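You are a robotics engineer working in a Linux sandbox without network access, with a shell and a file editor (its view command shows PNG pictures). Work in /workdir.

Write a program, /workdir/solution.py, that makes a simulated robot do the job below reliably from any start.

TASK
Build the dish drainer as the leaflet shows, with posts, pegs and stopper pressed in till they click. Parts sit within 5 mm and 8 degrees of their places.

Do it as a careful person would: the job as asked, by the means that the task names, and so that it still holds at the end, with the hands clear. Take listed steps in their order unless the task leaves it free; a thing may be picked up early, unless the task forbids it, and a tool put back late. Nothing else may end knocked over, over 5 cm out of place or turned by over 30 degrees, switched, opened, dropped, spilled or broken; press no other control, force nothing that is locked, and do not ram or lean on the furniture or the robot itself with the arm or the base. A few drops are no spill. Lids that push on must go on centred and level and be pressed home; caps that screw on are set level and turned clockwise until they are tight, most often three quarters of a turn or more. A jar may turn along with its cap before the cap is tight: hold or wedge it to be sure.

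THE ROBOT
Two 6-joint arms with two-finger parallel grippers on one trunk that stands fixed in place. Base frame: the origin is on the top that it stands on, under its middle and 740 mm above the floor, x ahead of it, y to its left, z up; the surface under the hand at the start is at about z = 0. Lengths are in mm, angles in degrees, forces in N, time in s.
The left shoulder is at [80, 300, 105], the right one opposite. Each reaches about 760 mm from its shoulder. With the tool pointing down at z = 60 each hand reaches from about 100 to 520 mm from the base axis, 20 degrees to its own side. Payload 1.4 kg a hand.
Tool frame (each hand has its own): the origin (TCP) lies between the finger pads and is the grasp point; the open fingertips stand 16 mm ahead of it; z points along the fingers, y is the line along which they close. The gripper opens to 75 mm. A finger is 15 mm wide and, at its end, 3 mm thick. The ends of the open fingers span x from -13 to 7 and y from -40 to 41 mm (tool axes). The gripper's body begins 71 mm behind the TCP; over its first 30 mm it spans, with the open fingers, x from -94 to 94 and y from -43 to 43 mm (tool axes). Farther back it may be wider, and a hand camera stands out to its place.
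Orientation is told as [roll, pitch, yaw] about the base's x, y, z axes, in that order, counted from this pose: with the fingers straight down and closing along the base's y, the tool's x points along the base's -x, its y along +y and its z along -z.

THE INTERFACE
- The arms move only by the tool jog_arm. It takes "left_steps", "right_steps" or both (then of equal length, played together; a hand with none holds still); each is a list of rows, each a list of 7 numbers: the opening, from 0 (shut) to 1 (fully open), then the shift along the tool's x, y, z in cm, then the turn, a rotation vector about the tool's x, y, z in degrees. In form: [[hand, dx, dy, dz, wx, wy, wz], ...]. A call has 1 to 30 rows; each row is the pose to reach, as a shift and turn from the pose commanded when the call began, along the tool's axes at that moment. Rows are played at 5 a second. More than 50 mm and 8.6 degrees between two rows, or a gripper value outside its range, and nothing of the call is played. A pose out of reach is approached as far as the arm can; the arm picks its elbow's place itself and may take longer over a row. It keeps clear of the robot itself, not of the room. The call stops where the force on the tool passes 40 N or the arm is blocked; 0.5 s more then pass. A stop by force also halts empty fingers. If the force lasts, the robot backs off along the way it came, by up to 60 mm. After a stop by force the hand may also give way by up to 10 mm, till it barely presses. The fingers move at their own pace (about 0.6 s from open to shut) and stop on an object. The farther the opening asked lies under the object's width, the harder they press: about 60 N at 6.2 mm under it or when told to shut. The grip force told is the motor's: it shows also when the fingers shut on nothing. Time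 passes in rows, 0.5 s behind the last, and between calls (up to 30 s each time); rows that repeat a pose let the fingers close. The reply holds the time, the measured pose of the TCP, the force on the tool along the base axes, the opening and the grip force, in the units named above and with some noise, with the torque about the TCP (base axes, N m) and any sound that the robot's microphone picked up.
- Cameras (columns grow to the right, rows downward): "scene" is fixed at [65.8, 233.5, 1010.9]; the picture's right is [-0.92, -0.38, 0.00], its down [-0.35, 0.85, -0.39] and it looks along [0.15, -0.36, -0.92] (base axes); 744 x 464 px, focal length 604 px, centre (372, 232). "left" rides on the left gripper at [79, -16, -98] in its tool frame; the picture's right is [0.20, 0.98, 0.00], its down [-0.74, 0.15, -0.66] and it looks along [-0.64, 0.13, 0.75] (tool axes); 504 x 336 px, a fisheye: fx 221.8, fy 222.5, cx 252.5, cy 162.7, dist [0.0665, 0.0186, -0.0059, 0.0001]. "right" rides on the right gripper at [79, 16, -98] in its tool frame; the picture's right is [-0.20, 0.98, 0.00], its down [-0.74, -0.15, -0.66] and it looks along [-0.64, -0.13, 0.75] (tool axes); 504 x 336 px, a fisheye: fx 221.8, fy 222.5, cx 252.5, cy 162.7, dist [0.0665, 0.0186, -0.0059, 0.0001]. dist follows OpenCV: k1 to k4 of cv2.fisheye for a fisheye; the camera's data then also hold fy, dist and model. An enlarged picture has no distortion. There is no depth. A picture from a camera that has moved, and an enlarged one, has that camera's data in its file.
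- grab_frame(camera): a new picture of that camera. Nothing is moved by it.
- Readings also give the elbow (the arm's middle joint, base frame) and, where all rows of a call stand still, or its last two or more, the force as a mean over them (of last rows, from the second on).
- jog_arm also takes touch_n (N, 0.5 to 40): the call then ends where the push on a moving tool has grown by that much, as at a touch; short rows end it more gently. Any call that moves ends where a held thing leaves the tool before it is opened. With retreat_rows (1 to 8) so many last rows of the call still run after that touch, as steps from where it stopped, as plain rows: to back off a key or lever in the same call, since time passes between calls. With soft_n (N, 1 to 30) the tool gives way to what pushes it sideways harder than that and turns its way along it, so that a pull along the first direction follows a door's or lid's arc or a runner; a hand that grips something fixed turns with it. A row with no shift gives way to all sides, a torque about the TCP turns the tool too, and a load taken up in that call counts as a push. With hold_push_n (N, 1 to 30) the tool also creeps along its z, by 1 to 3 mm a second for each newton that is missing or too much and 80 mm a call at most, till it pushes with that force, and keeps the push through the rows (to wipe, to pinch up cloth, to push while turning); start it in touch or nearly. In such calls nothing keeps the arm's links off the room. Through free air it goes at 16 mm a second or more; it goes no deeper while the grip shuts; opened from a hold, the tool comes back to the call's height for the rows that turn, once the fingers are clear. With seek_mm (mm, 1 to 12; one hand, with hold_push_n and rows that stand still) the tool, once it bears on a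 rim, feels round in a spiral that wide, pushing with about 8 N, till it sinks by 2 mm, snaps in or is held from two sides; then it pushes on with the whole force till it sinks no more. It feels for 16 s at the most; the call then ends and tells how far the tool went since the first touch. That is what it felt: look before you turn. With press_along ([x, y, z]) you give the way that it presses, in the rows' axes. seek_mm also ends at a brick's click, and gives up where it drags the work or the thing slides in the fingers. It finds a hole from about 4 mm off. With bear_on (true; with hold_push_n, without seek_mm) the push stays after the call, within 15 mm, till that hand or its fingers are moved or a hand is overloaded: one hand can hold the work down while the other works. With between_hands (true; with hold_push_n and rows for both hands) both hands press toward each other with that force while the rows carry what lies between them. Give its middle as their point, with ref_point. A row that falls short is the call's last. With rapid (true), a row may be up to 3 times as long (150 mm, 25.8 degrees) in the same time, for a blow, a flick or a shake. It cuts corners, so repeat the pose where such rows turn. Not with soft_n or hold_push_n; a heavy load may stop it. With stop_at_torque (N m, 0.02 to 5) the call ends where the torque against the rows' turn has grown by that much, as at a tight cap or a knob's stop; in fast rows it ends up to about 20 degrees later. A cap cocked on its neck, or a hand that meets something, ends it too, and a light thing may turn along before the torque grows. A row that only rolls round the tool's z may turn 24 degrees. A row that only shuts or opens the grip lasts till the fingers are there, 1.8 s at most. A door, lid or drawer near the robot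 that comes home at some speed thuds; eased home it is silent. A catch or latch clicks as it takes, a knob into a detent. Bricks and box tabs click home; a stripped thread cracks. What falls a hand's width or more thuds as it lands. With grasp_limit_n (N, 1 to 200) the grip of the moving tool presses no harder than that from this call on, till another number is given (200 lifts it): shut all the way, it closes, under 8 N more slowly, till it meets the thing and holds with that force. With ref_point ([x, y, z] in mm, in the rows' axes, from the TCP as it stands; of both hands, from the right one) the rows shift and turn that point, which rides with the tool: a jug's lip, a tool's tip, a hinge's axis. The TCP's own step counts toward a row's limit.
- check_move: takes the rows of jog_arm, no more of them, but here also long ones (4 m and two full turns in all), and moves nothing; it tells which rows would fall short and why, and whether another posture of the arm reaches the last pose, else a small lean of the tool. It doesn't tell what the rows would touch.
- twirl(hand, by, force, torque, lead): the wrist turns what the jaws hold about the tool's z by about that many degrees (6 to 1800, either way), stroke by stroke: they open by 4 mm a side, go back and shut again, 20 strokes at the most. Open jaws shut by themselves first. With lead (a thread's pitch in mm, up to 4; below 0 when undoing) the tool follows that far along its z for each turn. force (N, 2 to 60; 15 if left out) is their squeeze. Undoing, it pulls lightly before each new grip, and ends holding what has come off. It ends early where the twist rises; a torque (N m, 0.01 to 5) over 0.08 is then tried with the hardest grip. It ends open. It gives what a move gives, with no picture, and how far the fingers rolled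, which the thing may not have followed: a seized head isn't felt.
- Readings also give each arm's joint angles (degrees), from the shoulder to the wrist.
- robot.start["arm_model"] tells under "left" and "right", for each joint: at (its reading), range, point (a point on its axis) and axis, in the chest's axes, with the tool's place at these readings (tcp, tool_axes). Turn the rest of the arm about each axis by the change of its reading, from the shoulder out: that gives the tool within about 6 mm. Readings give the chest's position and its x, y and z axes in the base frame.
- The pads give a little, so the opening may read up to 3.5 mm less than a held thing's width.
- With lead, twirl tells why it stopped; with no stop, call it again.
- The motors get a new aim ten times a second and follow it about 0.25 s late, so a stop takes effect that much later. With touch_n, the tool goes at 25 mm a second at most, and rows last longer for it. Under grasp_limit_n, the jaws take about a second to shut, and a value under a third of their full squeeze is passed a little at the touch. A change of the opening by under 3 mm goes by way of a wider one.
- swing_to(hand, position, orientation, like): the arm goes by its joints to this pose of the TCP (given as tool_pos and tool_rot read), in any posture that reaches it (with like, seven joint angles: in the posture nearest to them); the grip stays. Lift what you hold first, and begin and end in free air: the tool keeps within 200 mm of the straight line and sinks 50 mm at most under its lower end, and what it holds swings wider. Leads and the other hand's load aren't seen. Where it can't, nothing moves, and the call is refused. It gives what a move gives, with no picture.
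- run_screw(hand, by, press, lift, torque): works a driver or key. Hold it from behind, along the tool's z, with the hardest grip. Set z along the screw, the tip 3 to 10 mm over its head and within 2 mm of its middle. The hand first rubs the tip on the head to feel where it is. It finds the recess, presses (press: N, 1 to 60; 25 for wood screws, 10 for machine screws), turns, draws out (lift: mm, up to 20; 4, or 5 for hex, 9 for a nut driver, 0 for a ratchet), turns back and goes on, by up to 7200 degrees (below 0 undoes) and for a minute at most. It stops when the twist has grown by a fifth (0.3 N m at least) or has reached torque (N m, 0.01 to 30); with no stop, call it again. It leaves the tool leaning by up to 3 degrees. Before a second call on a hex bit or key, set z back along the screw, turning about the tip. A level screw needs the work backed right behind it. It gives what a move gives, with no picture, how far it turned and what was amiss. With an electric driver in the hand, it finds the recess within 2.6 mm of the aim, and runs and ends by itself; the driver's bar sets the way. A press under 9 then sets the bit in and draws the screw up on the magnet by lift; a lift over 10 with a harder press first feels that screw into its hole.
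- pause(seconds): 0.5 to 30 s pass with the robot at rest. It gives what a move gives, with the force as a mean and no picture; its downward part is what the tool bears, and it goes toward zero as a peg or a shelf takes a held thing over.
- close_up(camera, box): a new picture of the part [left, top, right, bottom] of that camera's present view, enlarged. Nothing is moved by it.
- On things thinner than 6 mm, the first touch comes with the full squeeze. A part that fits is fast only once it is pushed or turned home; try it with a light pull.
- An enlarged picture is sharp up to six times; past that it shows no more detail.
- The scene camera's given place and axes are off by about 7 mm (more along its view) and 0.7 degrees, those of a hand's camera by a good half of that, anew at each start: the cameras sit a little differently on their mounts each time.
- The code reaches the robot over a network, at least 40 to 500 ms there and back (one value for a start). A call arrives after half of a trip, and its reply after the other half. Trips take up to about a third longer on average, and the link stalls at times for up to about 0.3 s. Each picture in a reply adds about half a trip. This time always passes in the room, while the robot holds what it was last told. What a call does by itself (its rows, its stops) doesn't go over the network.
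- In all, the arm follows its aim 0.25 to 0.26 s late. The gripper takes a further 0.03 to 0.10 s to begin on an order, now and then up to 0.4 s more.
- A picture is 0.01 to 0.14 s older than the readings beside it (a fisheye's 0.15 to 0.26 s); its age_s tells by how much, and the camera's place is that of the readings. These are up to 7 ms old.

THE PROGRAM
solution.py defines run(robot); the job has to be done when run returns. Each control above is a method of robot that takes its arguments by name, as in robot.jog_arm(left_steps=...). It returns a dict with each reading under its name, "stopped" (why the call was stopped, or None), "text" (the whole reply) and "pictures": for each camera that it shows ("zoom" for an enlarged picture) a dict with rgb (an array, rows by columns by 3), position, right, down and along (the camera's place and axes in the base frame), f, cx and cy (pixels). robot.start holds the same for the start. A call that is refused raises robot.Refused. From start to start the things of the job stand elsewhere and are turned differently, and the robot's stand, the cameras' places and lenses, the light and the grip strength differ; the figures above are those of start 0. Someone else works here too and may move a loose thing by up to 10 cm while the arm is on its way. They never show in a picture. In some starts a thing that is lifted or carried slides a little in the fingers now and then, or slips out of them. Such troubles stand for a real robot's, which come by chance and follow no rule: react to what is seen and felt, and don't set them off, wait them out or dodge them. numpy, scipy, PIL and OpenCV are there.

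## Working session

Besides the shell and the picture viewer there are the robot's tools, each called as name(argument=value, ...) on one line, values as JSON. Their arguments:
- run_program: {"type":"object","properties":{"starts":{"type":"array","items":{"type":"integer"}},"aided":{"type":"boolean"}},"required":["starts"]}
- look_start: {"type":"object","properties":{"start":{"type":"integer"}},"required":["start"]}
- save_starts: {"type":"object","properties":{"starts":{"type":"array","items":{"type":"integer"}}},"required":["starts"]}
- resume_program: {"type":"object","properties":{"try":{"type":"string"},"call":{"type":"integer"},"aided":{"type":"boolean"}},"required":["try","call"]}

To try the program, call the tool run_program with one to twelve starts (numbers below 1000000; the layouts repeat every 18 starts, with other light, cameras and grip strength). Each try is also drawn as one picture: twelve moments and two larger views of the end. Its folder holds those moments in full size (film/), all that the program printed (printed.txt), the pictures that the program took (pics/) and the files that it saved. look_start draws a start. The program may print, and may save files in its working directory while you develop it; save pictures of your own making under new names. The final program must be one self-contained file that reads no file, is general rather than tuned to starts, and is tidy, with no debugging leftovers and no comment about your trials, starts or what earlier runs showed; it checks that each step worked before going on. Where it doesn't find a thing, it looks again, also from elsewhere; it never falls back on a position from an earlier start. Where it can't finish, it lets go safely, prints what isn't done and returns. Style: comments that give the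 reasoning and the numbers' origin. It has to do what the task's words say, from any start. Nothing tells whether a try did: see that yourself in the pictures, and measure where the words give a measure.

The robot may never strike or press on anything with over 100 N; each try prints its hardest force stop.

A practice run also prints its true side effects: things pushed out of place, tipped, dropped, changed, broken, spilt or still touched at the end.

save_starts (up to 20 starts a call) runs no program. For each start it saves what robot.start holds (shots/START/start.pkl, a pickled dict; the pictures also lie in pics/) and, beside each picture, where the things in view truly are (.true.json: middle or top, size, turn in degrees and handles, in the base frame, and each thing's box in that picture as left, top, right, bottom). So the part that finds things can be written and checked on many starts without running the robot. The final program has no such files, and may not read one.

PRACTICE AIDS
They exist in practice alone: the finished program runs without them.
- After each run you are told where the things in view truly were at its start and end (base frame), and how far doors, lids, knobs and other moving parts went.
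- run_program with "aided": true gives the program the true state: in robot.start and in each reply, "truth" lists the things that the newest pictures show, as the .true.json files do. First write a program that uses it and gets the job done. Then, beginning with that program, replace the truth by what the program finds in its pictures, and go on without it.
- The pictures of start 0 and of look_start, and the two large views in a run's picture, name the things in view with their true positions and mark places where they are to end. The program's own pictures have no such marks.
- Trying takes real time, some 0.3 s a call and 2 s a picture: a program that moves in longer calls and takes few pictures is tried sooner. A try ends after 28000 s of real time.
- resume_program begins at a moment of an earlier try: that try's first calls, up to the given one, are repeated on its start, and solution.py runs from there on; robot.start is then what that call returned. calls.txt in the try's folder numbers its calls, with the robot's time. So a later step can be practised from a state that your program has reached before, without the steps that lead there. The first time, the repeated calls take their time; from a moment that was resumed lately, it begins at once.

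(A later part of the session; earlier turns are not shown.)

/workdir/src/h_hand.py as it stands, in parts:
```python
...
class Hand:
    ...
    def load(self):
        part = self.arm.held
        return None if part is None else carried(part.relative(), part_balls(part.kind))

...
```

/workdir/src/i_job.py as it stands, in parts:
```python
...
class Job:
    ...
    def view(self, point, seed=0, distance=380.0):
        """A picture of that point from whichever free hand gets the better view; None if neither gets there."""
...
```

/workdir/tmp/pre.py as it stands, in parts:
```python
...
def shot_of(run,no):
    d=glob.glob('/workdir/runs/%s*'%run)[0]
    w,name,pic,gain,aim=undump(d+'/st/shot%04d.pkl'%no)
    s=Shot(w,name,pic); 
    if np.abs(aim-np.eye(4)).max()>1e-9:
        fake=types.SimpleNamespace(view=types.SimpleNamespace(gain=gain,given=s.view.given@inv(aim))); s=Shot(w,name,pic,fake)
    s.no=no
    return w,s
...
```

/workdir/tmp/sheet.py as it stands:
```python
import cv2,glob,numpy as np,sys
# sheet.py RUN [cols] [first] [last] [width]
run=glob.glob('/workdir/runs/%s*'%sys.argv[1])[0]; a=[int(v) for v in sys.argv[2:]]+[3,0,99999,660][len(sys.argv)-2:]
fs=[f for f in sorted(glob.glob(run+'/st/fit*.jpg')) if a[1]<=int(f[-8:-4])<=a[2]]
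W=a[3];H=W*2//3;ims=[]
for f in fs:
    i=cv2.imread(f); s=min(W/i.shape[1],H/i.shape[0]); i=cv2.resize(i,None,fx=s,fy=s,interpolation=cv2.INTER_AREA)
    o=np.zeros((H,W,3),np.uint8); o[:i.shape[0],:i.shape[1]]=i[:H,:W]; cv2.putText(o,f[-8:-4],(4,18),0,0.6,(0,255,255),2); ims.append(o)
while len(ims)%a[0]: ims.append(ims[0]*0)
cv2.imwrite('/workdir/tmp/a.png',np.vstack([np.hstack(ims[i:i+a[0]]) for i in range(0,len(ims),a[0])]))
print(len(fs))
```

```bash
cd /workdir; grep -v "^\S* \S*    lag\|   try\|  route " runs/011_start9/log.txt | cut -c1-260 | tail -n +20 | head -230
```

```text
[15 49]   see right stopper 0.75 24 [-7.74  6.28  2.15  0.21 -0.   -4.69] [94.16  0.35  1.87] True
[15 49]  pre [-6.18  8.37 -1.29  0.58 -0.5   4.79]
[17 52]   see right stopper 0.67 26 [-0.8  -0.41  0.74  0.11 -0.09 -3.13] [93.56  0.05  2.28] True
[17 52]  pre [ 1.34  0.89 -0.51  0.39 -0.18  2.98]
[19 56]   see right stopper 0.73 27 [ 0.78 -0.4   0.44  0.12 -0.02 -0.16] [94.45 -0.45  2.52] True
[19 56]  pre [ 1.14 -0.38 -0.68  0.04 -0.13 -0.19]
[20 58]  at [-0.71  1.11 -0.02  0.   -0.14  0.03] [-1.1, -0.8, 0.6]
[21 59]  shut 13.9 56.8 [-0.75  1.08 -0.01  0.01 -0.14  0.07]
[22 61]  put cost [3.46]
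[24 70]   see right stopper 0.85 17 [-0.67  0.69 -1.15  0.81 -0.89  0.02] [ 412.66 -266.88   35.15] True
[24 71]   see right tray 0.87 785 [-0.43 -1.13 -3.48  0.22  0.74 -0.21] [ 406.26 -218.16   -0.09] True
[24 71]  tips [[0.8, 0.8, 32.3]]
[26 76]   see right stopper 0.6 12 [-0.26  0.04  0.17 -0.03 -0.01 -0.  ] [ 408.11 -269.49   24.94] True
[26 76]   see right tray 0.84 752 [ 0.4  -0.13  0.02  0.01 -0.04 -0.08] [ 406.27 -218.31   -0.09] True
[26 76]  tips [[-0.1, -0.0, 18.0]]
[28 82]   text {'hold_push_n': 20, 'press_along': [0.17357327986830393, -0.024288800798516853, 0.9845213917080223], 'seek_mm': 3} | the right tool went since the first touch: [-0.2, 0.2, -0.8] / heard: snap / stopped in row 8 (right hand): it sank and bears ag
[28 82]   STOP stopped in row 8 (right hand): it sank and bears again, or is held from two sides; the commanded pose is now the measured one
[28 82]  in [[-1.5, 0.1, 2.0]] [-0.5, 0.0, 4.3]
[33 91]   see right tray 0.89 777 [-0.59  1.15  0.81  0.18  0.03  0.16] [ 407.07 -218.03   -0.06] True
[33 91]   see right stopper 0.7 23 [-0.05  0.25  0.04  0.09  0.03  0.04] [ 409.24 -268.76    6.94] True
[33 92]  seated [-0.04  0.22  0.03  0.08  0.03  0.04]
[33 92] MARK done 0 stopper
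[33 92] PLAN hoop right 0.6 [ 0.  0. 77.] [ 0.    0.34 -0.94] [ 270.59 -503.04    5.03]
[35 99]   see right rack 0.57 437 [-3.51 -0.23  0.68 -0.33  0.33 -0.12] [ 356.96 -486.05    0.07] True
[35 99]   see right hoop 0.88 97 [-0.22 -0.33  0.26 -1.03  0.23 -0.15] [ 268.13 -501.53    5.44] True
[35 99]  pre [ 2.14 -1.78 -2.27  0.4  -1.47 -0.03]
[36 102]  at [-0.88 -0.81  0.42  0.33  0.05  0.16] [-0.6, 0.5, 0.7]
[37 105]  shut 8.9 56.5 [-0.16 -0.44  0.08  0.33 -0.07  0.16]
[38 108]  put cost [0.01]
[41 122]   see right hoop 0.31 31 [ 1.51  0.67  0.27  0.3  -1.01  0.14] [ 407.36 -233.62   35.24] False
[41 122]   see right tray 0.83 642 [ 1.98 -0.06 -0.76 -0.13  0.03 -0.28] [ 406.94 -217.67   -0.19] True
[41 122]  tips [[-1.6, 0.5, 31.4], [-1.3, 0.5, 30.8]]
[43 128]   see right hoop 0.24 24 [ 1.03 -0.7   0.22 -0.67 -0.68  0.27] [ 405.82 -234.76   24.2 ] False
[43 128]   see right tray 0.81 662 [-1.52 -0.54  0.03 -0.01  0.06  0.2 ] [ 406.55 -216.86   -0.18] True
[43 128]  tips [[1.6, -1.3, 19.1], [1.3, -1.3, 19.7]]
[45 134]   see right hoop 0.23 23 [ 0.82 -1.09  0.07 -0.78 -0.53  0.3 ] [ 406.86 -233.02   25.37] False
[45 134]   see right tray 0.8 654 [-0.9  -0.26 -0.26 -0.04 -0.    0.13] [ 406.55 -216.68   -0.19] True
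[45 134]  tips [[-0.1, -0.1, 20.7], [-0.1, -0.1, 20.9]]
[47 162]   text {'hold_push_n': 6, 'press_along': [0.3566061167132143, -0.04206417541025698, 0.9333073891779157], 'seek_mm': 3} | the right tool went since the first touch: [0.2, -0.5, -0.7]
[47 162]  in [[0.1, 1.3, 1.6], [0.2, 1.3, -0.9]] [3.0, 0.5, 9.1]
[52 171]   see right tray 0.79 626 [-0.76  0.84  0.4   0.03  0.    0.16] [ 406.95 -216.03   -0.16] True
[52 171]   see right hoop 0.34 34 [ 0.15  0.44  0.32 -1.92  0.22  0.44] [ 407.68 -233.03    4.79] False
[52 172]  seated [0. 0. 0. 0. 0. 0.]
[52 172] MARK done 1 hoop
[52 172] PLAN hoop right 1.7 [ 0.  0. 77.] [ 0.    0.34 -0.94] [ 303.59 -495.38    5.22]
[54 179]   see right rack 0.61 433 [-0.97 -1.98  0.42 -0.31  0.02  0.01] [ 356.11 -487.52    0.13] True
[54 179]   see right hoop 0.86 89 [-0.64 -0.36  0.04  1.77  0.44  0.05] [ 302.4  -497.13    5.3 ] True
[54 179]  pre [-3.86  1.2   2.28  0.4   1.5  -0.56]
[55 182]  at [ 0.36  0.17 -0.92 -0.    0.02 -0.01] [0.1, 0.4, 1.1]
[56 184]  shut 8.8 57.5 [ 0.45 -0.06 -1.18 -0.01  0.02 -0.01]
[57 186]  put cost [1.08]
[60 196]   see right hoop 0.33 35 [-1.04 -0.36 -0.37  0.29  0.79  0.14] [ 406.09 -206.17   33.16] False
[60 197]   see right tray 0.84 616 [ 0.62  0.26 -0.62 -0.08  0.01 -0.  ] [ 407.44 -216.51   -0.27] True
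[60 197]  tips [[-0.8, -0.7, 29.0], [-0.4, -0.7, 28.8]]
[62 202]   see right hoop 0.29 31 [-0.89 -0.38 -0.25  0.14  0.71  0.07] [ 406.13 -206.17   25.85] False
[62 203]   see right tray 0.8 597 [ 0.31 -0.14  0.06 -0.    0.01 -0.14] [ 407.41 -216.69   -0.26] True
[62 203]  tips [[-0.7, -0.8, 20.9], [-0.8, -0.8, 21.2]]
[64 208]   see right hoop 0.3 32 [-0.97 -0.36 -0.25  0.16  0.73  0.18] [ 406.83 -206.41   24.27] False
[64 208]   see right tray 0.79 593 [-0.12 -0.02  0.05  0.02 -0.02  0.07] [ 407.37 -216.61   -0.26] True
[64 208]  tips [[-0.2, -0.1, 19.4], [-0.4, -0.1, 19.5]]
[66 235]   text {'hold_push_n': 6, 'press_along': [0.35333610573247587, -0.051004968849535835, 0.9341049670920116], 'seek_mm': 3} | the right tool went since the first touch: [0.8, -0.7, -1.6]
[66 235]  in [[-0.9, 5.6, 2.5], [-0.4, 5.9, -4.5]] [5.6, 1.5, 8.7]
[71 245]   see right tray 0.79 632 [-0.8  -0.51  0.08 -0.    0.04  0.05] [ 406.82 -216.     -0.25] True
[71 245]   see right hoop 0.34 29 [ 0.28  0.29  0.25 -0.83  4.36 -0.31] [ 406.37 -206.03    4.78] False
[71 245]  seated [0. 0. 0. 0. 0. 0.]
[71 245] MARK done 2 hoop
[71 246] PLAN hoop right 1.4 [ 0.  0. 77.] [ 0.    0.17 -0.98] [ 338.42 -490.49    5.2 ]
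[74 255]   see right rack 0.65 416 [ 1.29 -0.05  0.77 -0.17 -0.08  0.12] [ 357.   -487.18    0.26] True
[74 255]   see right hoop 0.85 85 [-0.34 -0.57  0.03 -0.19  0.29  0.09] [ 339.05 -490.81    5.33] True
[74 255]  pre [ 0.22  2.76 -0.56  0.12  0.03 -0.4 ]
[75 259]  at [ 0.01  0.03 -0.01  0.18 -0.27  0.  ] [0.3, 0.4, 1.7]
[76 261]  shut 8.9 57.0 [ 0.12 -0.17 -0.27  0.1  -0.3   0.  ]
[77 264]  put cost [1.03]
[80 278]   see right hoop 0.48 40 [ 0.04  1.    0.04  0.76  0.06 -0.1 ] [ 406.78 -179.45   35.42] True
[80 279]   see right tray 0.8 579 [ 1.68  0.74 -0.38  0.03  0.02 -0.17] [ 407.4  -217.33   -0.43] True
[80 279]  tips [[-1.3, 0.5, 31.5], [-1.4, 0.5, 30.4]]
[82 284]   see right hoop 0.49 42 [ 0.02  0.07  0.11  0.03 -0.01  0.04] [ 405.93 -181.14   24.49] True
[82 284]   see right tray 0.82 615 [-1.08  0.07  0.01  0.05  0.06  0.13] [ 407.27 -216.7    -0.43] True
[82 284]  tips [[1.8, 0.0, 19.9], [1.5, 0.0, 19.6]]
[84 289]   see right hoop 0.56 47 [ 0.07  0.    0.03  0.   -0.03 -0.03] [ 402.74 -180.67   23.37] True
[84 289]   see right tray 0.8 599 [-0.88 -0.12  0.23  0.04  0.04  0.09] [ 407.19 -216.47   -0.42] True
[84 289]  tips [[1.2, -2.9, 17.9], [1.7, -2.8, 18.9]]
[86 295]   see right hoop 0.48 40 [-0.01  0.09  0.04  0.03 -0.01  0.04] [ 406.51 -178.68   26.14] True
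[86 295]   see right tray 0.8 599 [-0.4   0.23  0.32  0.07 -0.03  0.07] [ 407.24 -216.43   -0.42] True
[86 296]  tips [[-0.6, 0.8, 21.4], [-0.5, 0.8, 20.9]]
[88 324]   text {'hold_push_n': 6, 'press_along': [0.1595297299885201, -0.04691245945580791, 0.9860778298587014], 'seek_mm': 3} | the right tool went since the first touch: [0.2, 0.0, -0.7]
[88 324]  in [[1.0, 0.8, 0.3], [0.7, 0.8, 0.1]] [0.1, 1.1, 10.6]
[93 333]   see right tray 0.79 564 [-0.4   0.17  0.36  0.05 -0.01  0.05] [ 407.26 -216.08   -0.4 ] True
[93 333]   see right hoop 0.45 45 [ 0.14  0.53  0.29 -1.17  2.17 -0.43] [ 406.14 -179.24    4.98] True
[93 334]  seated [ 0.12  0.47  0.21 -1.18  2.16 -0.43]
[93 334] MARK done 3 hoop
[93 334] PLAN hoop right 0.5 [ 0.  0. 77.] [ 0.    0.17 -0.98] [ 374.75 -483.77    5.22]
[95 342]   see right rack 0.74 375 [-0.17 -0.9   0.6  -0.2  -0.1  -0.1 ] [ 356.57 -487.25    0.34] True
[95 342]   see right hoop 0.91 94 [-0.47 -0.56  0.03 -0.06  0.39 -0.1 ] [ 373.97 -484.72    5.33] True
[95 342]  pre [-0.58  0.97 -1.14  0.32 -0.29  0.29]
[96 345]  at [-0.03 -0.66  0.6  -0.07 -0.15  0.26] [-0.8, 0.2, 1.6]
[97 348]  shut 8.8 57.4 [-0.16 -0.9   0.62 -0.03 -0.09  0.29]
[98 350]  put cost [0.09]
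[101 365]   see right hoop 0.47 39 [ 0.12  1.99 -0.11  1.54 -0.03  0.26] [ 406.12 -152.75   35.81] True
[101 366]   see right tray 0.8 504 [ 0.24  0.04 -0.33 -0.06 -0.   -0.07] [ 407.27 -216.31   -0.55] True
[101 366]  tips [[0.2, 1.7, 32.5], [0.3, 1.7, 30.3]]
[103 372]   see right hoop 0.55 45 [ 0.03  0.03 -0.07  0.02 -0.04  0.04] [ 404.1  -152.68   24.81] True
[103 372]   see right tray 0.8 514 [ 0.1  -0.09 -0.3  -0.04  0.02 -0.01] [ 407.22 -216.36   -0.57] True
[103 372]  tips [[0.0, -0.4, 20.3], [0.2, -0.4, 20.3]]
[105 405]   text {'hold_push_n': 6, 'press_along': [0.14153956112014218, -0.054584164136074434, 0.9884265889097498], 'seek_mm': 3} | the right tool went since the first touch: [-0.6, -0.3, -0.6]
[105 405]  in [[-1.4, -1.8, 16.6], [-1.8, -1.8, 15.3]] [1.4, -1.0, 7.9]
[110 416]   see right tray 0.74 462 [-1.21  0.11  0.47  0.06  0.01  0.15] [ 407.05 -215.3    -0.54] True
[110 416]   see right hoop 0.07 7 [-0.48  0.41  0.   -0.99 -1.29 -1.9 ] [ 404.16 -151.38    4.73] False
[110 416]  seated [0. 0. 0. 0. 0. 0.]
[110 416] MARK done 4 hoop
[110 416] PLAN hoop right 1.7 [ 0.  0. 77.] [ 0.    0.17 -0.98] [ 409.8  -478.02    5.23]
[112 424]   see right rack 0.85 323 [ 0.56  0.11  0.6  -0.26 -0.06  0.19] [ 356.64 -486.74    0.44] True
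[112 424]   see right hoop 0.92 92 [-0.24 -0.58 -0.11  1.1   0.27  0.06] [ 409.73 -477.89    5.25] True
[112 424]  pre [-1.19  1.28 -2.02  0.19  0.89 -0.27]
[113 426]  at [ 0.31  0.55  2.05 -0.07  0.01  0.14] [-0.3, 0.1, 1.9]
[114 428]  at [-0.59  0.55 -1.56 -0.1  -0.35  0.05] [1.0, -0.8, 1.1]
[115 430]  shut 8.7 56.9 [-0.81  0.46 -1.53 -0.01 -0.35  0.05]
[116 432]  put cost [1.09]
[119 447]   see right hoop 0.43 37 [-1.08  0.69  0.05  0.76  0.84 -0.15] [ 402.87 -124.85   35.66] False
[119 448]   see right tray 0.74 383 [ 1.92  0.03 -0.37 -0.07 -0.08 -0.24] [ 407.19 -216.8    -0.68] True
[119 448]  tips [[-1.7, -0.4, 31.4], [-1.7, -0.4, 31.3]]
[121 455]   see right hoop 0.42 34 [-0.42  3.42  0.18  2.63  0.38  0.27] [ 401.13 -126.32   29.84] False
[121 455]   see right tray 0.76 393 [-0.1  -0.24 -0.8  -0.09 -0.07  0.08] [ 407.23 -216.67   -0.72] True
[121 455]  tips [[0.4, -2.0, 26.0], [0.3, -2.0, 25.9]]
[123 463]   see right hoop 0.41 35 [-0.71  0.29 -0.02  0.51  0.59  0.03] [ 404.41 -124.17   29.65] False
[123 463]   see right tray 0.76 387 [-1.18 -0.96 -0.97 -0.13 -0.03  0.2 ] [ 407.13 -216.53   -0.76] True
[123 464]  tips [[-0.5, 2.1, 26.4], [-0.6, 2.1, 25.4]]
[125 471]   see right hoop 0.48 36 [ 0.38  3.83  0.43  2.67 -0.2   0.28] [ 409.46 -124.59   29.7 ] True
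[125 472]   see right tray 0.75 387 [-0.53 -0.64 -1.08 -0.17  0.01  0.07] [ 407.15 -216.43   -0.8 ] True
[125 472]  tips [[-0.6, 6.8, 28.7], [-0.1, 6.9, 23.4]]
[127 480]   see right hoop 0.44 34 [-0.29 -0.09 -0.08 -0.11  0.1   0.08] [ 404.67 -125.17   27.62] False
[127 481]   see right tray 0.74 399 [ 0.45 -2.43 -2.78 -0.57 -0.09  0.01] [ 406.63 -216.4    -0.88] True
[127 481]  tips [[-0.8, 3.5, 26.7], [-0.6, 3.5, 24.9]]
[130 528]   text {'hold_push_n': 6, 'press_along': [0.0783803850306556, -0.043594946269152675, 0.9959698765667502], 'seek_mm': 3} | the right tool went since the first touch: [-0.1, 0.4, 1.2]
[130 528]  in [[-3.2, 0.5, 25.9], [-4.9, 0.5, 28.8]] [-0.6, -0.5, 8.3]
[135 538]   see right tray 0.78 421 [-0.36  1.68  1.36  0.26 -0.08  0.02] [ 407.96 -216.11   -0.78] True
[135 538]   see right hoop 0.24 28 [-0.33  0.73  0.09 -3.28  2.06 -3.08] [ 403.96 -125.21    4.4 ] False
[135 539]  seated [0. 0. 0. 0. 0. 0.]
[135 539] MARK done 5 hoop
[135 539] PLAN hoop right 2.0 [ 0.  0. 77.] [ 0.    0.34 -0.94] [ 445.45 -471.53    5.22]
[137 547]   see right rack 0.91 231 [ 0.67 -1.28  1.52 -0.4  -0.03 -0.1 ] [ 357.6  -487.03    0.6 ] True
[137 547]   see right hoop 0.8 71 [ 0.   -0.36  0.06  0.81 -0.11 -0.08] [ 446.34 -471.96    5.42] True
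[137 547]  pre [-7.33  4.28 -8.41 -1.28 -0.36  0.65]
[139 550]   see right rack 0.94 249 [-0.02  0.82 -0.17 -0.13  0.09  0.17] [ 357.58 -486.1     0.57] True
[139 550]   see right hoop 0.86 93 [-0.06 -0.12 -0.06 -0.18  0.11 -0.07] [ 446.29 -470.84    5.35] True
[139 550]  pre [ 2.26 -0.2  -2.   -0.18 -0.2  -0.06]
[140 553]  at [-3.48  2.14 -3.51 -0.78 -0.36  0.17] [0.6, 0.2, 1.6]
[141 555]  at [ 0.11 -2.13 -0.62  0.    0.09 -0.1 ] [-2.4, 0.3, 0.3]
[143 559]  shut 8.5 56.8 [-1.2   1.46 -2.7  -0.32 -0.39  0.04]
[144 561]  put cost [0.98]
[147 575]   see right hoop 0.37 36 [-2.68  1.73  0.45  0.85  1.71 -0.29] [401.99 -98.38  34.41] False
[147 576]   see right tray 0.69 253 [-0.34 -0.62  0.51  0.09  0.05 -0.09] [ 406.67 -215.48   -0.89] True
[147 576]  tips [[0.6, -0.3, 29.5], [1.1, -0.2, 29.5]]
[149 586]   see right hoop 0.36 34 [-2.41  4.41  0.82  2.73  1.56  0.03] [400.72 -98.28  28.63] False
[149 586]   see right tray 0.68 238 [-0.32 -0.87 -0.81 -0.09  0.07  0.02] [ 406.53 -215.34   -0.95] True
[149 587]  tips [[0.6, -0.5, 24.7], [1.0, -0.5, 24.6]]
[151 596]   see right hoop 0.36 35 [-1.97  4.07  0.75  2.69  1.18 -0.02] [401.77 -98.54  28.5 ] False
[151 596]   see right tray 0.69 243 [ 0.59 -0.48 -0.64 -0.13  0.04 -0.12] [ 406.66 -215.69   -0.97] True
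[151 597]  tips [[0.5, 0.3, 24.7], [0.5, 0.3, 24.4]]
[153 644]   text {'hold_push_n': 6, 'press_along': [0.31645283892200204, -0.05544621459557665, 0.9469864401751689], 'seek_mm': 3} | the right tool went since the first touch: [0.2, -0.1, 0.2]
[153 644]  in [[-0.5, 2.7, 26.4], [-2.0, 2.7, 24.0]] [1.5, 2.1, 8.6]
[158 658]   see right tray 0.76 324 [-0.4   0.66  0.74  0.13 -0.03  0.04] [ 406.64 -215.28   -0.91] True
[158 658]   see right hoop 0.13 13 [ 0.18  0.24  0.04 -0.5  -0.16  0.89] [401.69 -97.4    4.45] False
[158 659]  seated [0. 0. 0. 0. 0. 0.]
[158 659] MARK done 6 hoop
[158 659] PLAN post right 0.6 [ 0.  0. 44.] [ 0.34  0.   -0.94] [262.76  82.2    7.  ]
[161 671]   see right holder 0.61 129 [-0.16  0.34  0.44  0.08  0.08 -0.13] [350.57  80.59   0.05] True
[161 671]   see right post 0.1 4 [ 0.03  0.    0.   -0.1   0.07 -0.01] [262.59  82.48   7.11] False
[161 671] Traceback (most recent call last):
  File "solution.py", line 1894, in run
         ~~~~^^^^^
  File "solution.py", line 1902, in main
    job.mount(kind,seat); mark(job,'done %d %s'%(k,kind))
    ~~~~~~~~~^^^^^^^^^^^
  File "solution.py", line 1820, in mount
    self.take(plan)
    ~~~~~~~~~^^^^^^
  File "solution.py", line 1740, in take
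    self.sight(hand, part)
    ~~~~~~~~~~^^^^^^^^^^^^
  File "solution.py", line 1728, in sight
    raise Trouble('the %s is not where it was' % part.kind)
sol.Trouble: the post is not where it was
```

```bash
cd /workdir; python3 tmp/sheet.py 011 3 41 110 660; grep "text" runs/011_start9/log.txt | cut -c1-700 | sed 's/press_along[^]]*]//' | cut -c1-420; python3 - <<'E'
import pickle
rec=pickle.load(open('/workdir/runs/011_start9/rec.pkl','rb'))
for r in rec:
    if r[1]=='jog_arm' and 'hold_push_n' in r[2]:
        print(r[0], r[3]['t'], r[4]); print(r[3]['text'][:1200]); print()
        if r[0]>60: break
E
```

```text
23
[28 82]   text {'hold_push_n': 20, ', 'seek_mm': 3} | the right tool went since the first touch: [-0.2, 0.2, -0.8] / heard: snap / stopped in row 8 (right hand): it sank and bears again, or is held from two sides; the commanded pose is now the measured one
[47 162]   text {'hold_push_n': 6, ', 'seek_mm': 3} | the right tool went since the first touch: [0.2, -0.5, -0.7]
[66 235]   text {'hold_push_n': 6, ', 'seek_mm': 3} | the right tool went since the first touch: [0.8, -0.7, -1.6]
[88 324]   text {'hold_push_n': 6, ', 'seek_mm': 3} | the right tool went since the first touch: [0.2, 0.0, -0.7]
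[105 405]   text {'hold_push_n': 6, ', 'seek_mm': 3} | the right tool went since the first touch: [-0.6, -0.3, -0.6]
[130 528]   text {'hold_push_n': 6, ', 'seek_mm': 3} | the right tool went since the first touch: [-0.1, 0.4, 1.2]
[153 644]   text {'hold_push_n': 6, ', 'seek_mm': 3} | the right tool went since the first touch: [0.2, -0.1, 0.2]
28 65.8 3.952442169189453
t: 65.8
left_tool_pos: [267.9, 259.7, 166.6]
left_tool_rot: [-0.6, -8.3, -10.0]
left_ft_force: [-0.1, 0.3, 0.3]
left_mean force: [0.26, 0.08, -0.05]
left_wrist_torque: [-0.01, -0.01, 0.02]
left_grip_width: 75.0
left_grasp_force: 0.0
left_joint angles: [10.4, -10.3, 0.0, 103.6, 78.5, 89.4, 0.4]
left_elbow: [33.4, 306.0, 364.4]
right_tool_pos: [411.7, -259.9, 43.9]
right_tool_rot: [1.9, -10.0, 1.3]
right_ft_force: [-0.5, 0.0, 4.3]
right_mean force: [0.19, 1.06, 7.41]
right_wrist_torque: [-0.07, 0.03, -0.01]
right_grip_width: 13.9
right_grasp_force: 57.2
right_joint angles: [5.5, 20.2, 0.0, 98.4, 51.3, 88.8, 4.1]
right_elbow: [172.8, -287.2, 354.7]
right joints allow a turn about the tool's z of: [120.0, -120.0]
the right tool went since the first touch: [-0.2, 0.2, -0.8]
chest position: [0.1, -0.2, 105.0]
chest axes: [[1.0, 0.0, 0.0001], [0.0, 1.0, 0.0], [-0.0001, 0.0, 1.0]]
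heard: snap
stopped in row 8 (right hand): it sank and bears again, or is held from two sides; the commanded pose is now the measured one

47 121.3 25.5658061504364
t: 121.3
left_tool_pos: [267.8, 259.7, 166.6]
left_tool_rot: [-0.6, -8.3, -10.0]
left_ft_force: [0.4, -0.5, -0.3]
left_mean force: [-0.01, 0.0, -0.04]
left_wrist_torque: [0.02, -0.02, -0.01]
left_grip_width: 75.0
left_grasp_force: 0.1
left_joint angles: [10.4, -10.3, 0.0, 103.6, 78.5, 89.4, 0.4]
left_elbow: [33.4, 306.0, 364.4]
right_tool_pos: [410.2, -225.9, 84.5]
right_tool_rot: [3.4, -22.3, 1.4]
right_ft_force: [3.0, 0.5, 9.1]
right_mean force: [-1.86, 0.3, 7.26]
right_wrist_torque: [0.0, 0.35, 0.06]
right_grip_width: 9.0
right_grasp_force: 57.0
right_joint angles: [10.9, 8.2, 0.0, 105.4, 43.9, 90.2, 8.9]
right_elbow: [119.3, -289.0, 369.5]
right joints allow a turn about the tool's z of: [110.0, -130.0]
the right tool went since the first touch: [0.2, -0.5, -0.7]
chest position: [0.1, -0.2, 105.0]
chest axes: [[1.0, 0.0, 0.0001], [0.0, 1.0, -0.0001], [-0.0001, 0.0001, 1.0]]

66 179.7 23.792757987976074
t: 179.7
left_tool_pos: [267.8, 259.7, 166.7]
left_tool_rot: [-0.6, -8.3, -9.9]
left_ft_force: [-0.5, -0.1, 0.6]
left_mean force: [0.03, 0.02, -0.07]
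left_wrist_torque: [0.01, 0.01, 0.0]
left_grip_width: 75.0
left_grasp_force: 0.1
left_joint angles: [10.4, -10.3, 0.0, 103.6, 78.5, 89.4, 0.4]
left_elbow: [33.4, 306.0, 364.4]
right_tool_pos: [411.0, -199.2, 82.3]
right_tool_rot: [4.5, -25.4, 1.0]
right_ft_force: [5.6, 1.5, 8.7]
right_mean force: [1.58, 0.2, 6.79]
right_wrist_torque: [0.02, 0.26, -0.04]
right_grip_width: 8.8
right_grasp_force: 57.3
right_joint angles: [15.2, 7.0, 0.0, 108.1, 39.2, 91.7, 12.8]
right_elbow: [110.4, -284.1, 366.9]
right joints allow a turn about the tool's z of: [110.0, -140.0]
the right tool went since the first touch: [0.8, -0.7, -1.6]
chest position: [0.1, -0.2, 105.0]
chest axes: [[1.0, 0.0, 0.0001], [0.0, 1.0, -0.0001], [-0.0001, 0.0001, 1.0]]
```

View /workdir/tmp/a.png

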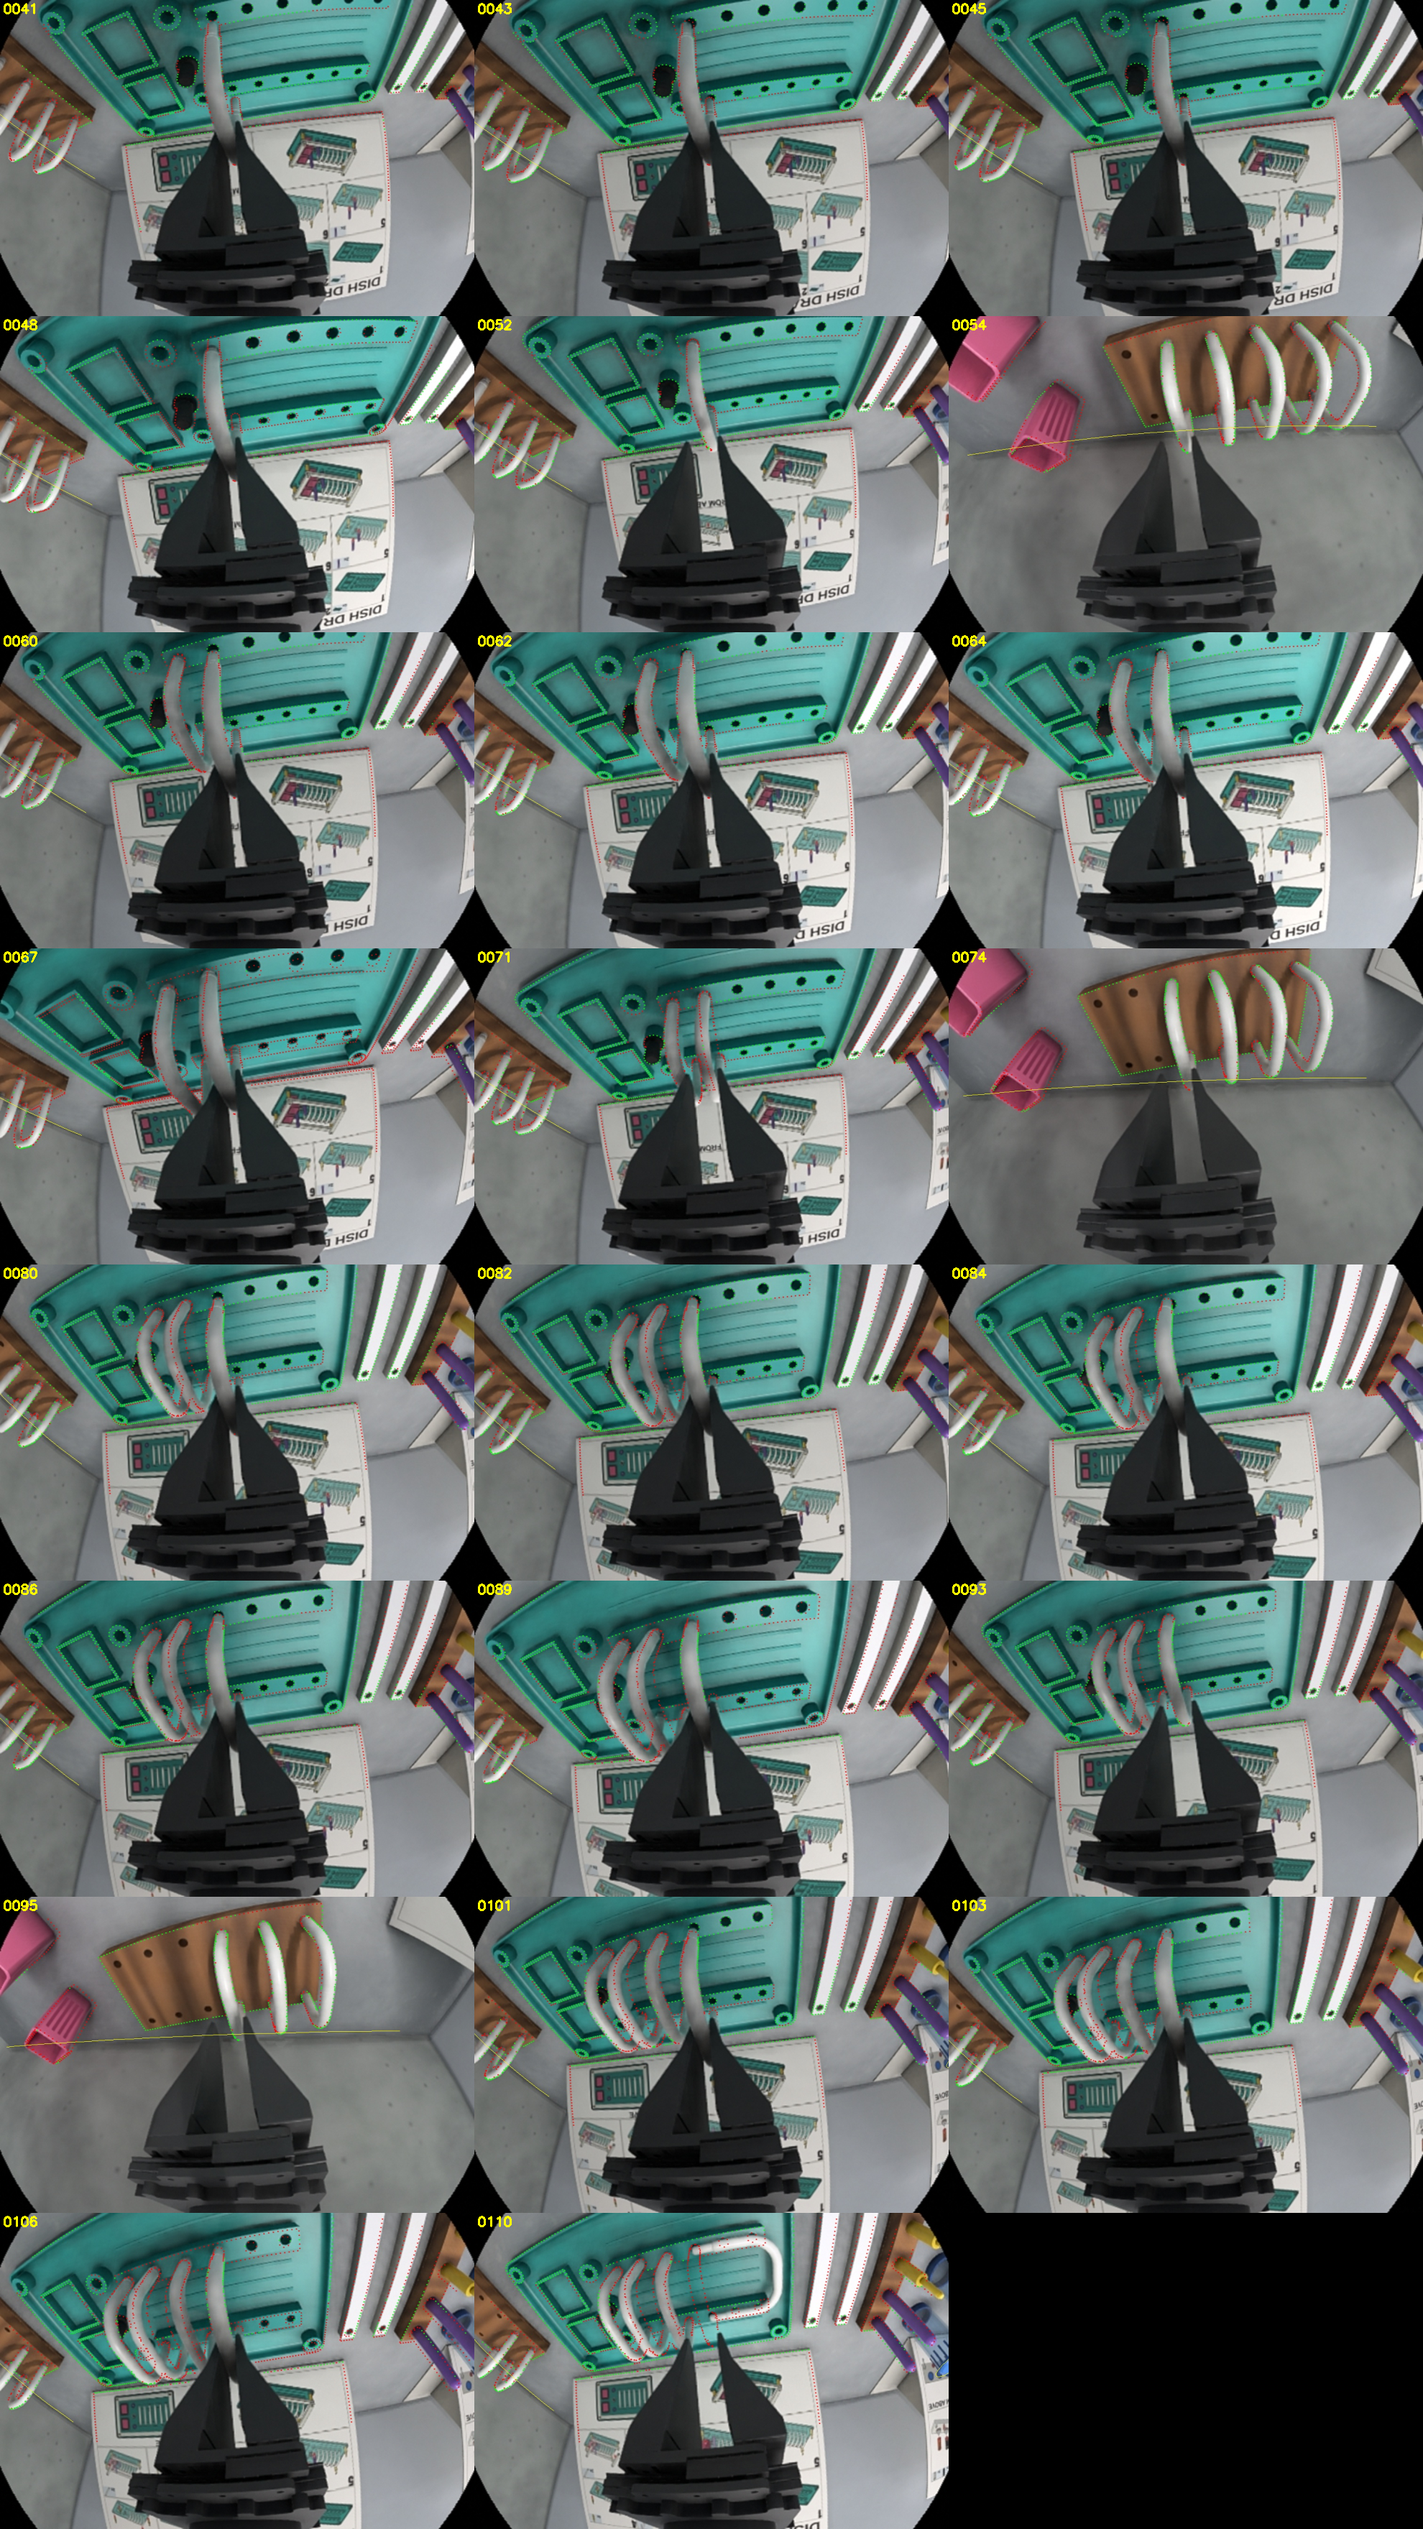

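```bash
cd /workdir; python3 - <<'E'
import pickle,collections
rec=pickle.load(open('/workdir/runs/011_start9/rec.pkl','rb'))
tot=collections.defaultdict(lambda:[0,0,0])
for r in rec:
    k=r[1]+('/push' if 'hold_push_n' in r[2] else '')
    tot[k][0]+=1; tot[k][1]+=r[4]; tot[k][2]+=len(r[2].get('right_steps',r[2].get('left_steps',[])))
print(dict(tot))
for r in rec[33:56]: print(r[0],r[1],len(r[2].get('right_steps',[])),round(r[4],2),r[3].get('t'))
E
cat tmp/dev.py | head -80; cat > tmp/v.py <<'E'
exec(open('/workdir/tmp/pre.py').read())
ims=[]
for no in (103,106,43):
    w,s=shot_of('011',no)
    im=cv2.resize(s.view.rgb[10:190,180:330],None,fx=4,fy=4,interpolation=cv2.INTER_CUBIC); ims.append(im)
    print(s.view.gain, s.view.img[60,235:255:2].round(2).tolist())
cv2.imwrite('tmp/a.png',np.hstack(ims)[...,::-1])
E
python3 tmp/v.py
```

```text
{'jog_arm': [95, 341.3550887107849, 978], 'swing_to': [9, 9.46658444404602, 0], 'grab_frame': [50, 79.118891954422, 0], 'jog_arm/push': [7, 190.59502363204956, 56]}
34 jog_arm 26 3.93 78.8
35 grab_frame 0 1.56 None
36 jog_arm 10 3.27 83.2
37 jog_arm 4 2.53 84.8
38 jog_arm 4 3.06 86.3
39 jog_arm 30 9.56 93.4
40 jog_arm 4 2.26 94.8
41 grab_frame 0 1.37 None
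42 jog_arm 8 3.85 98.1
43 grab_frame 0 1.37 None
44 jog_arm 9 3.71 101.4
45 grab_frame 0 1.68 None
46 jog_arm 2 1.98 103.3
47 jog_arm 8 25.57 121.3
48 grab_frame 0 1.78 None
49 jog_arm 4 3.05 124.8
50 swing_to 0 0.51 125.6
51 jog_arm 10 1.54 128.3
52 grab_frame 0 1.64 None
53 jog_arm 28 4.4 136.1
54 grab_frame 0 1.6 None
55 jog_arm 11 2.9 140.5
56 jog_arm 4 1.88 142.2
import pickle,os,sys,glob,json
np.set_printoptions(precision=2,suppress=True,linewidth=200)
def overlay(view,body,T,others=(),blocked=None,s=2,img=None,col=None):
    X,tan,kind=edge_points(view,body,T,others,blocked)
    if img is None: img=cv2.resize(view.rgb,None,fx=s,fy=s,interpolation=cv2.INTER_CUBIC)
    if len(X)==0: return img
    uv,n=edge_pixels(view,T,X,tan); off,p=find_edges(view,uv,n,kind,2)
    for a,o,pp in zip(uv,off,p):
        c=col or ((0,255,0) if abs(o)<0.9 and pp>0.03 else (255,0,0))
        cv2.circle(img,tuple(np.round(((a+0.5)*s-0.5)*16).astype(int)),12,c,-1,cv2.LINE_AA,4)
    return img
def sheet(ims,cols,path='tmp/a.png'):
    h=max(i.shape[0] for i in ims);w=max(i.shape[1] for i in ims);rows=-(-len(ims)//cols)
    o=np.zeros((h*rows,w*cols,3),np.uint8)
    for k,i in enumerate(ims): o[k//cols*h:k//cols*h+i.shape[0],k%cols*w:k%cols*w+i.shape[1]]=i
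    cv2.imwrite(path,o[...,::-1])
from scipy.spatial import cKDTree
def fit_params(build,P,free,obs,iters=(6,5,4,3,2,2,2),stiff=0.05,verbose=True):
    """obs: list of dict(view,T,blocked,others?,cov?)"""
    P00=dict(P);P=dict(P)
    for reach in iters:
        cache={}
        H=np.eye(len(free))*stiff; g=np.array([P00[k]-P[k] for k in free],float)*stiff; keep=[]; hits=[]
        for o in obs:
            key=o.get('key')
            if key not in cache:
                a=() if key is None else (key,)
                cache[key]=build(P,*a),[build({**P,k:P[k]+0.2},*a) for k in free]
            B,Bs=cache[key]
            v=o['view'];T=o['T']; px=max(v.f[0]/450,1.0) if v.dist is None else 1.0
            X,tan,kind=edge_points(v,B,T,o.get('others',()),o.get('blocked'),most=3000)
            if len(X)<10: continue
            uv,n=edge_pixels(v,T,X,tan); off,pw=find_edges(v,uv,n,kind,reach*px)
            J=np.einsum('ni,nij->nj',n,pixel_rates(v,T,X))
            def dist(Bk):
                X2,t2,k2=edge_points(v,Bk,T,(),None,spacing=0.8,most=10**6)
                u2,n2=edge_pixels(v,T,X2,t2)
                d,i=cKDTree(np.c_[u2,n2*4]).query(np.c_[uv,n*4])
                return ((u2[i]-uv)*n2[i]).sum(1),d
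            d0,_=dist(B); D=[dist(Bk) for Bk in Bs]
            K=np.stack([(d-d0)/0.2 for d,_ in D],1); bad=np.max([e for _,e in D],0)>2.5*px+0.5
            w=soft(pw,0.015,0.07)/(1+(off/(0.4*reach*px))**2)**2/px**2*~bad*o.get('w',1)
            c=o.get('cov',spread(30,10)); hold=np.linalg.inv(c+1e-12*np.eye(6)); back=twist(T,o.get('prior',T))
            A=np.linalg.inv(J.T@(J*w[:,None])+hold); Bm=J.T@(K*w[:,None]); b=J.T@(w*off)+hold@back
            H+=K.T@(K*w[:,None])-Bm.T@A@Bm; g+=K.T@(w*off)-Bm.T@A@b; keep.append((o,A,Bm,b))
            hits.append([(np.abs(off)<0.9*px).mean(),np.sqrt((w*off**2).sum()/w.sum())/px])
        dp=np.linalg.solve(H,g)
        for o,A,Bm,b in keep: o['T']=nudged(o['T'],A@(b-Bm@dp))
        for k,d in zip(free,dp): P[k]+=d
        if verbose: print(reach,np.mean(hits,0),np.abs(dp).max())
    sd=np.sqrt(np.diag(np.linalg.inv(H)))
    print(' '.join('%s=%.2f(%.2f)'%(k,P[k],s) for k,s in zip(free,sd)))
    return P
def log(*a): print(*a)
def draw(world,shot,s=1):
    im=cv2.resize(np.ascontiguousarray(shot.view.rgb),None,fx=s,fy=s,interpolation=cv2.INTER_CUBIC); back=inv(shot.pose())
    for t in world.known():
        T=back@t.pose()
        if T[2,3]>10: overlay(shot.view,Body(t.shape),T,world.hiding(shot,T,extent(t.shape),[t]),shot.blocked,s,im)
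    for j in world.jars:
        cv2.polylines(im,[(shot.pixels(ring(28,j[2],at=j[:2]))*s).astype(np.int32)],True,(255,255,0))
    if world.wall: cv2.polylines(im,[(shot.pixels(np.linspace([-100,world.wall,0],[650,world.wall,0],20))*s).astype(np.int32)],False,(255,255,0))
    return im
[155.03 156.23 157.21] [[0.8799999952316284, 0.9900000095367432, 0.9700000286102295], [0.6499999761581421, 0.8799999952316284, 0.8600000143051147], [0.20999999344348907, 0.6000000238418579, 0.5799999833106995], [0.20000000298023224, 0.6299999952316284, 0.6000000238418579], [0.25999999046325684, 0.6800000071525574, 0.6399999856948853], [0.3100000023841858, 0.7099999785423279, 0.6800000071525574], [0.3400000035762787, 0.75, 0.7200000286102295], [0.3799999952316284, 0.7799999713897705, 0.75], [0.38999998569488525, 0.7900000214576721, 0.7599999904632568], [0.4099999964237213, 0.800000011920929, 0.7699999809265137]]
[158.34 159.64 160.76] [[0.9100000262260437, 1.0099999904632568, 0.9900000095367432], [0.7599999904632568, 0.9700000286102295, 0.9399999976158142], [0.33000001311302185, 0.6899999976158142, 0.6700000166893005], [0.25999999046325684, 0.6600000262260437, 0.6299999952316284], [0.23999999463558197, 0.6299999952316284, 0.6100000143051147], [0.27000001072883606, 0.6600000262260437, 0.6299999952316284], [0.3199999928474426, 0.699999988079071, 0.6700000166893005], [0.3499999940395355, 0.7300000190734863, 0.699999988079071], [0.4099999964237213, 0.7900000214576721, 0.7599999904632568], [0.44999998807907104, 0.8299999833106995, 0.800000011920929]]
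[155.48 156.25 156.43] [[0.4099999964237213, 0.7400000095367432, 0.7099999785423279], [0.36000001430511475, 0.7400000095367432, 0.7200000286102295], [0.3799999952316284, 0.7699999809265137, 0.75], [0.4300000071525574, 0.8100000023841858, 0.7900000214576721], [0.4399999976158142, 0.8399999737739563, 0.8299999833106995], [0.47999998927116394, 0.8899999856948853, 0.8700000047683716], [0.5099999904632568, 0.9100000262260437, 0.8899999856948853], [0.550000011920929, 0.9399999976158142, 0.9200000166893005], [0.5699999928474426, 0.9599999785423279, 0.9399999976158142], [0.5799999833106995, 0.9700000286102295, 0.949999988079071]]
```

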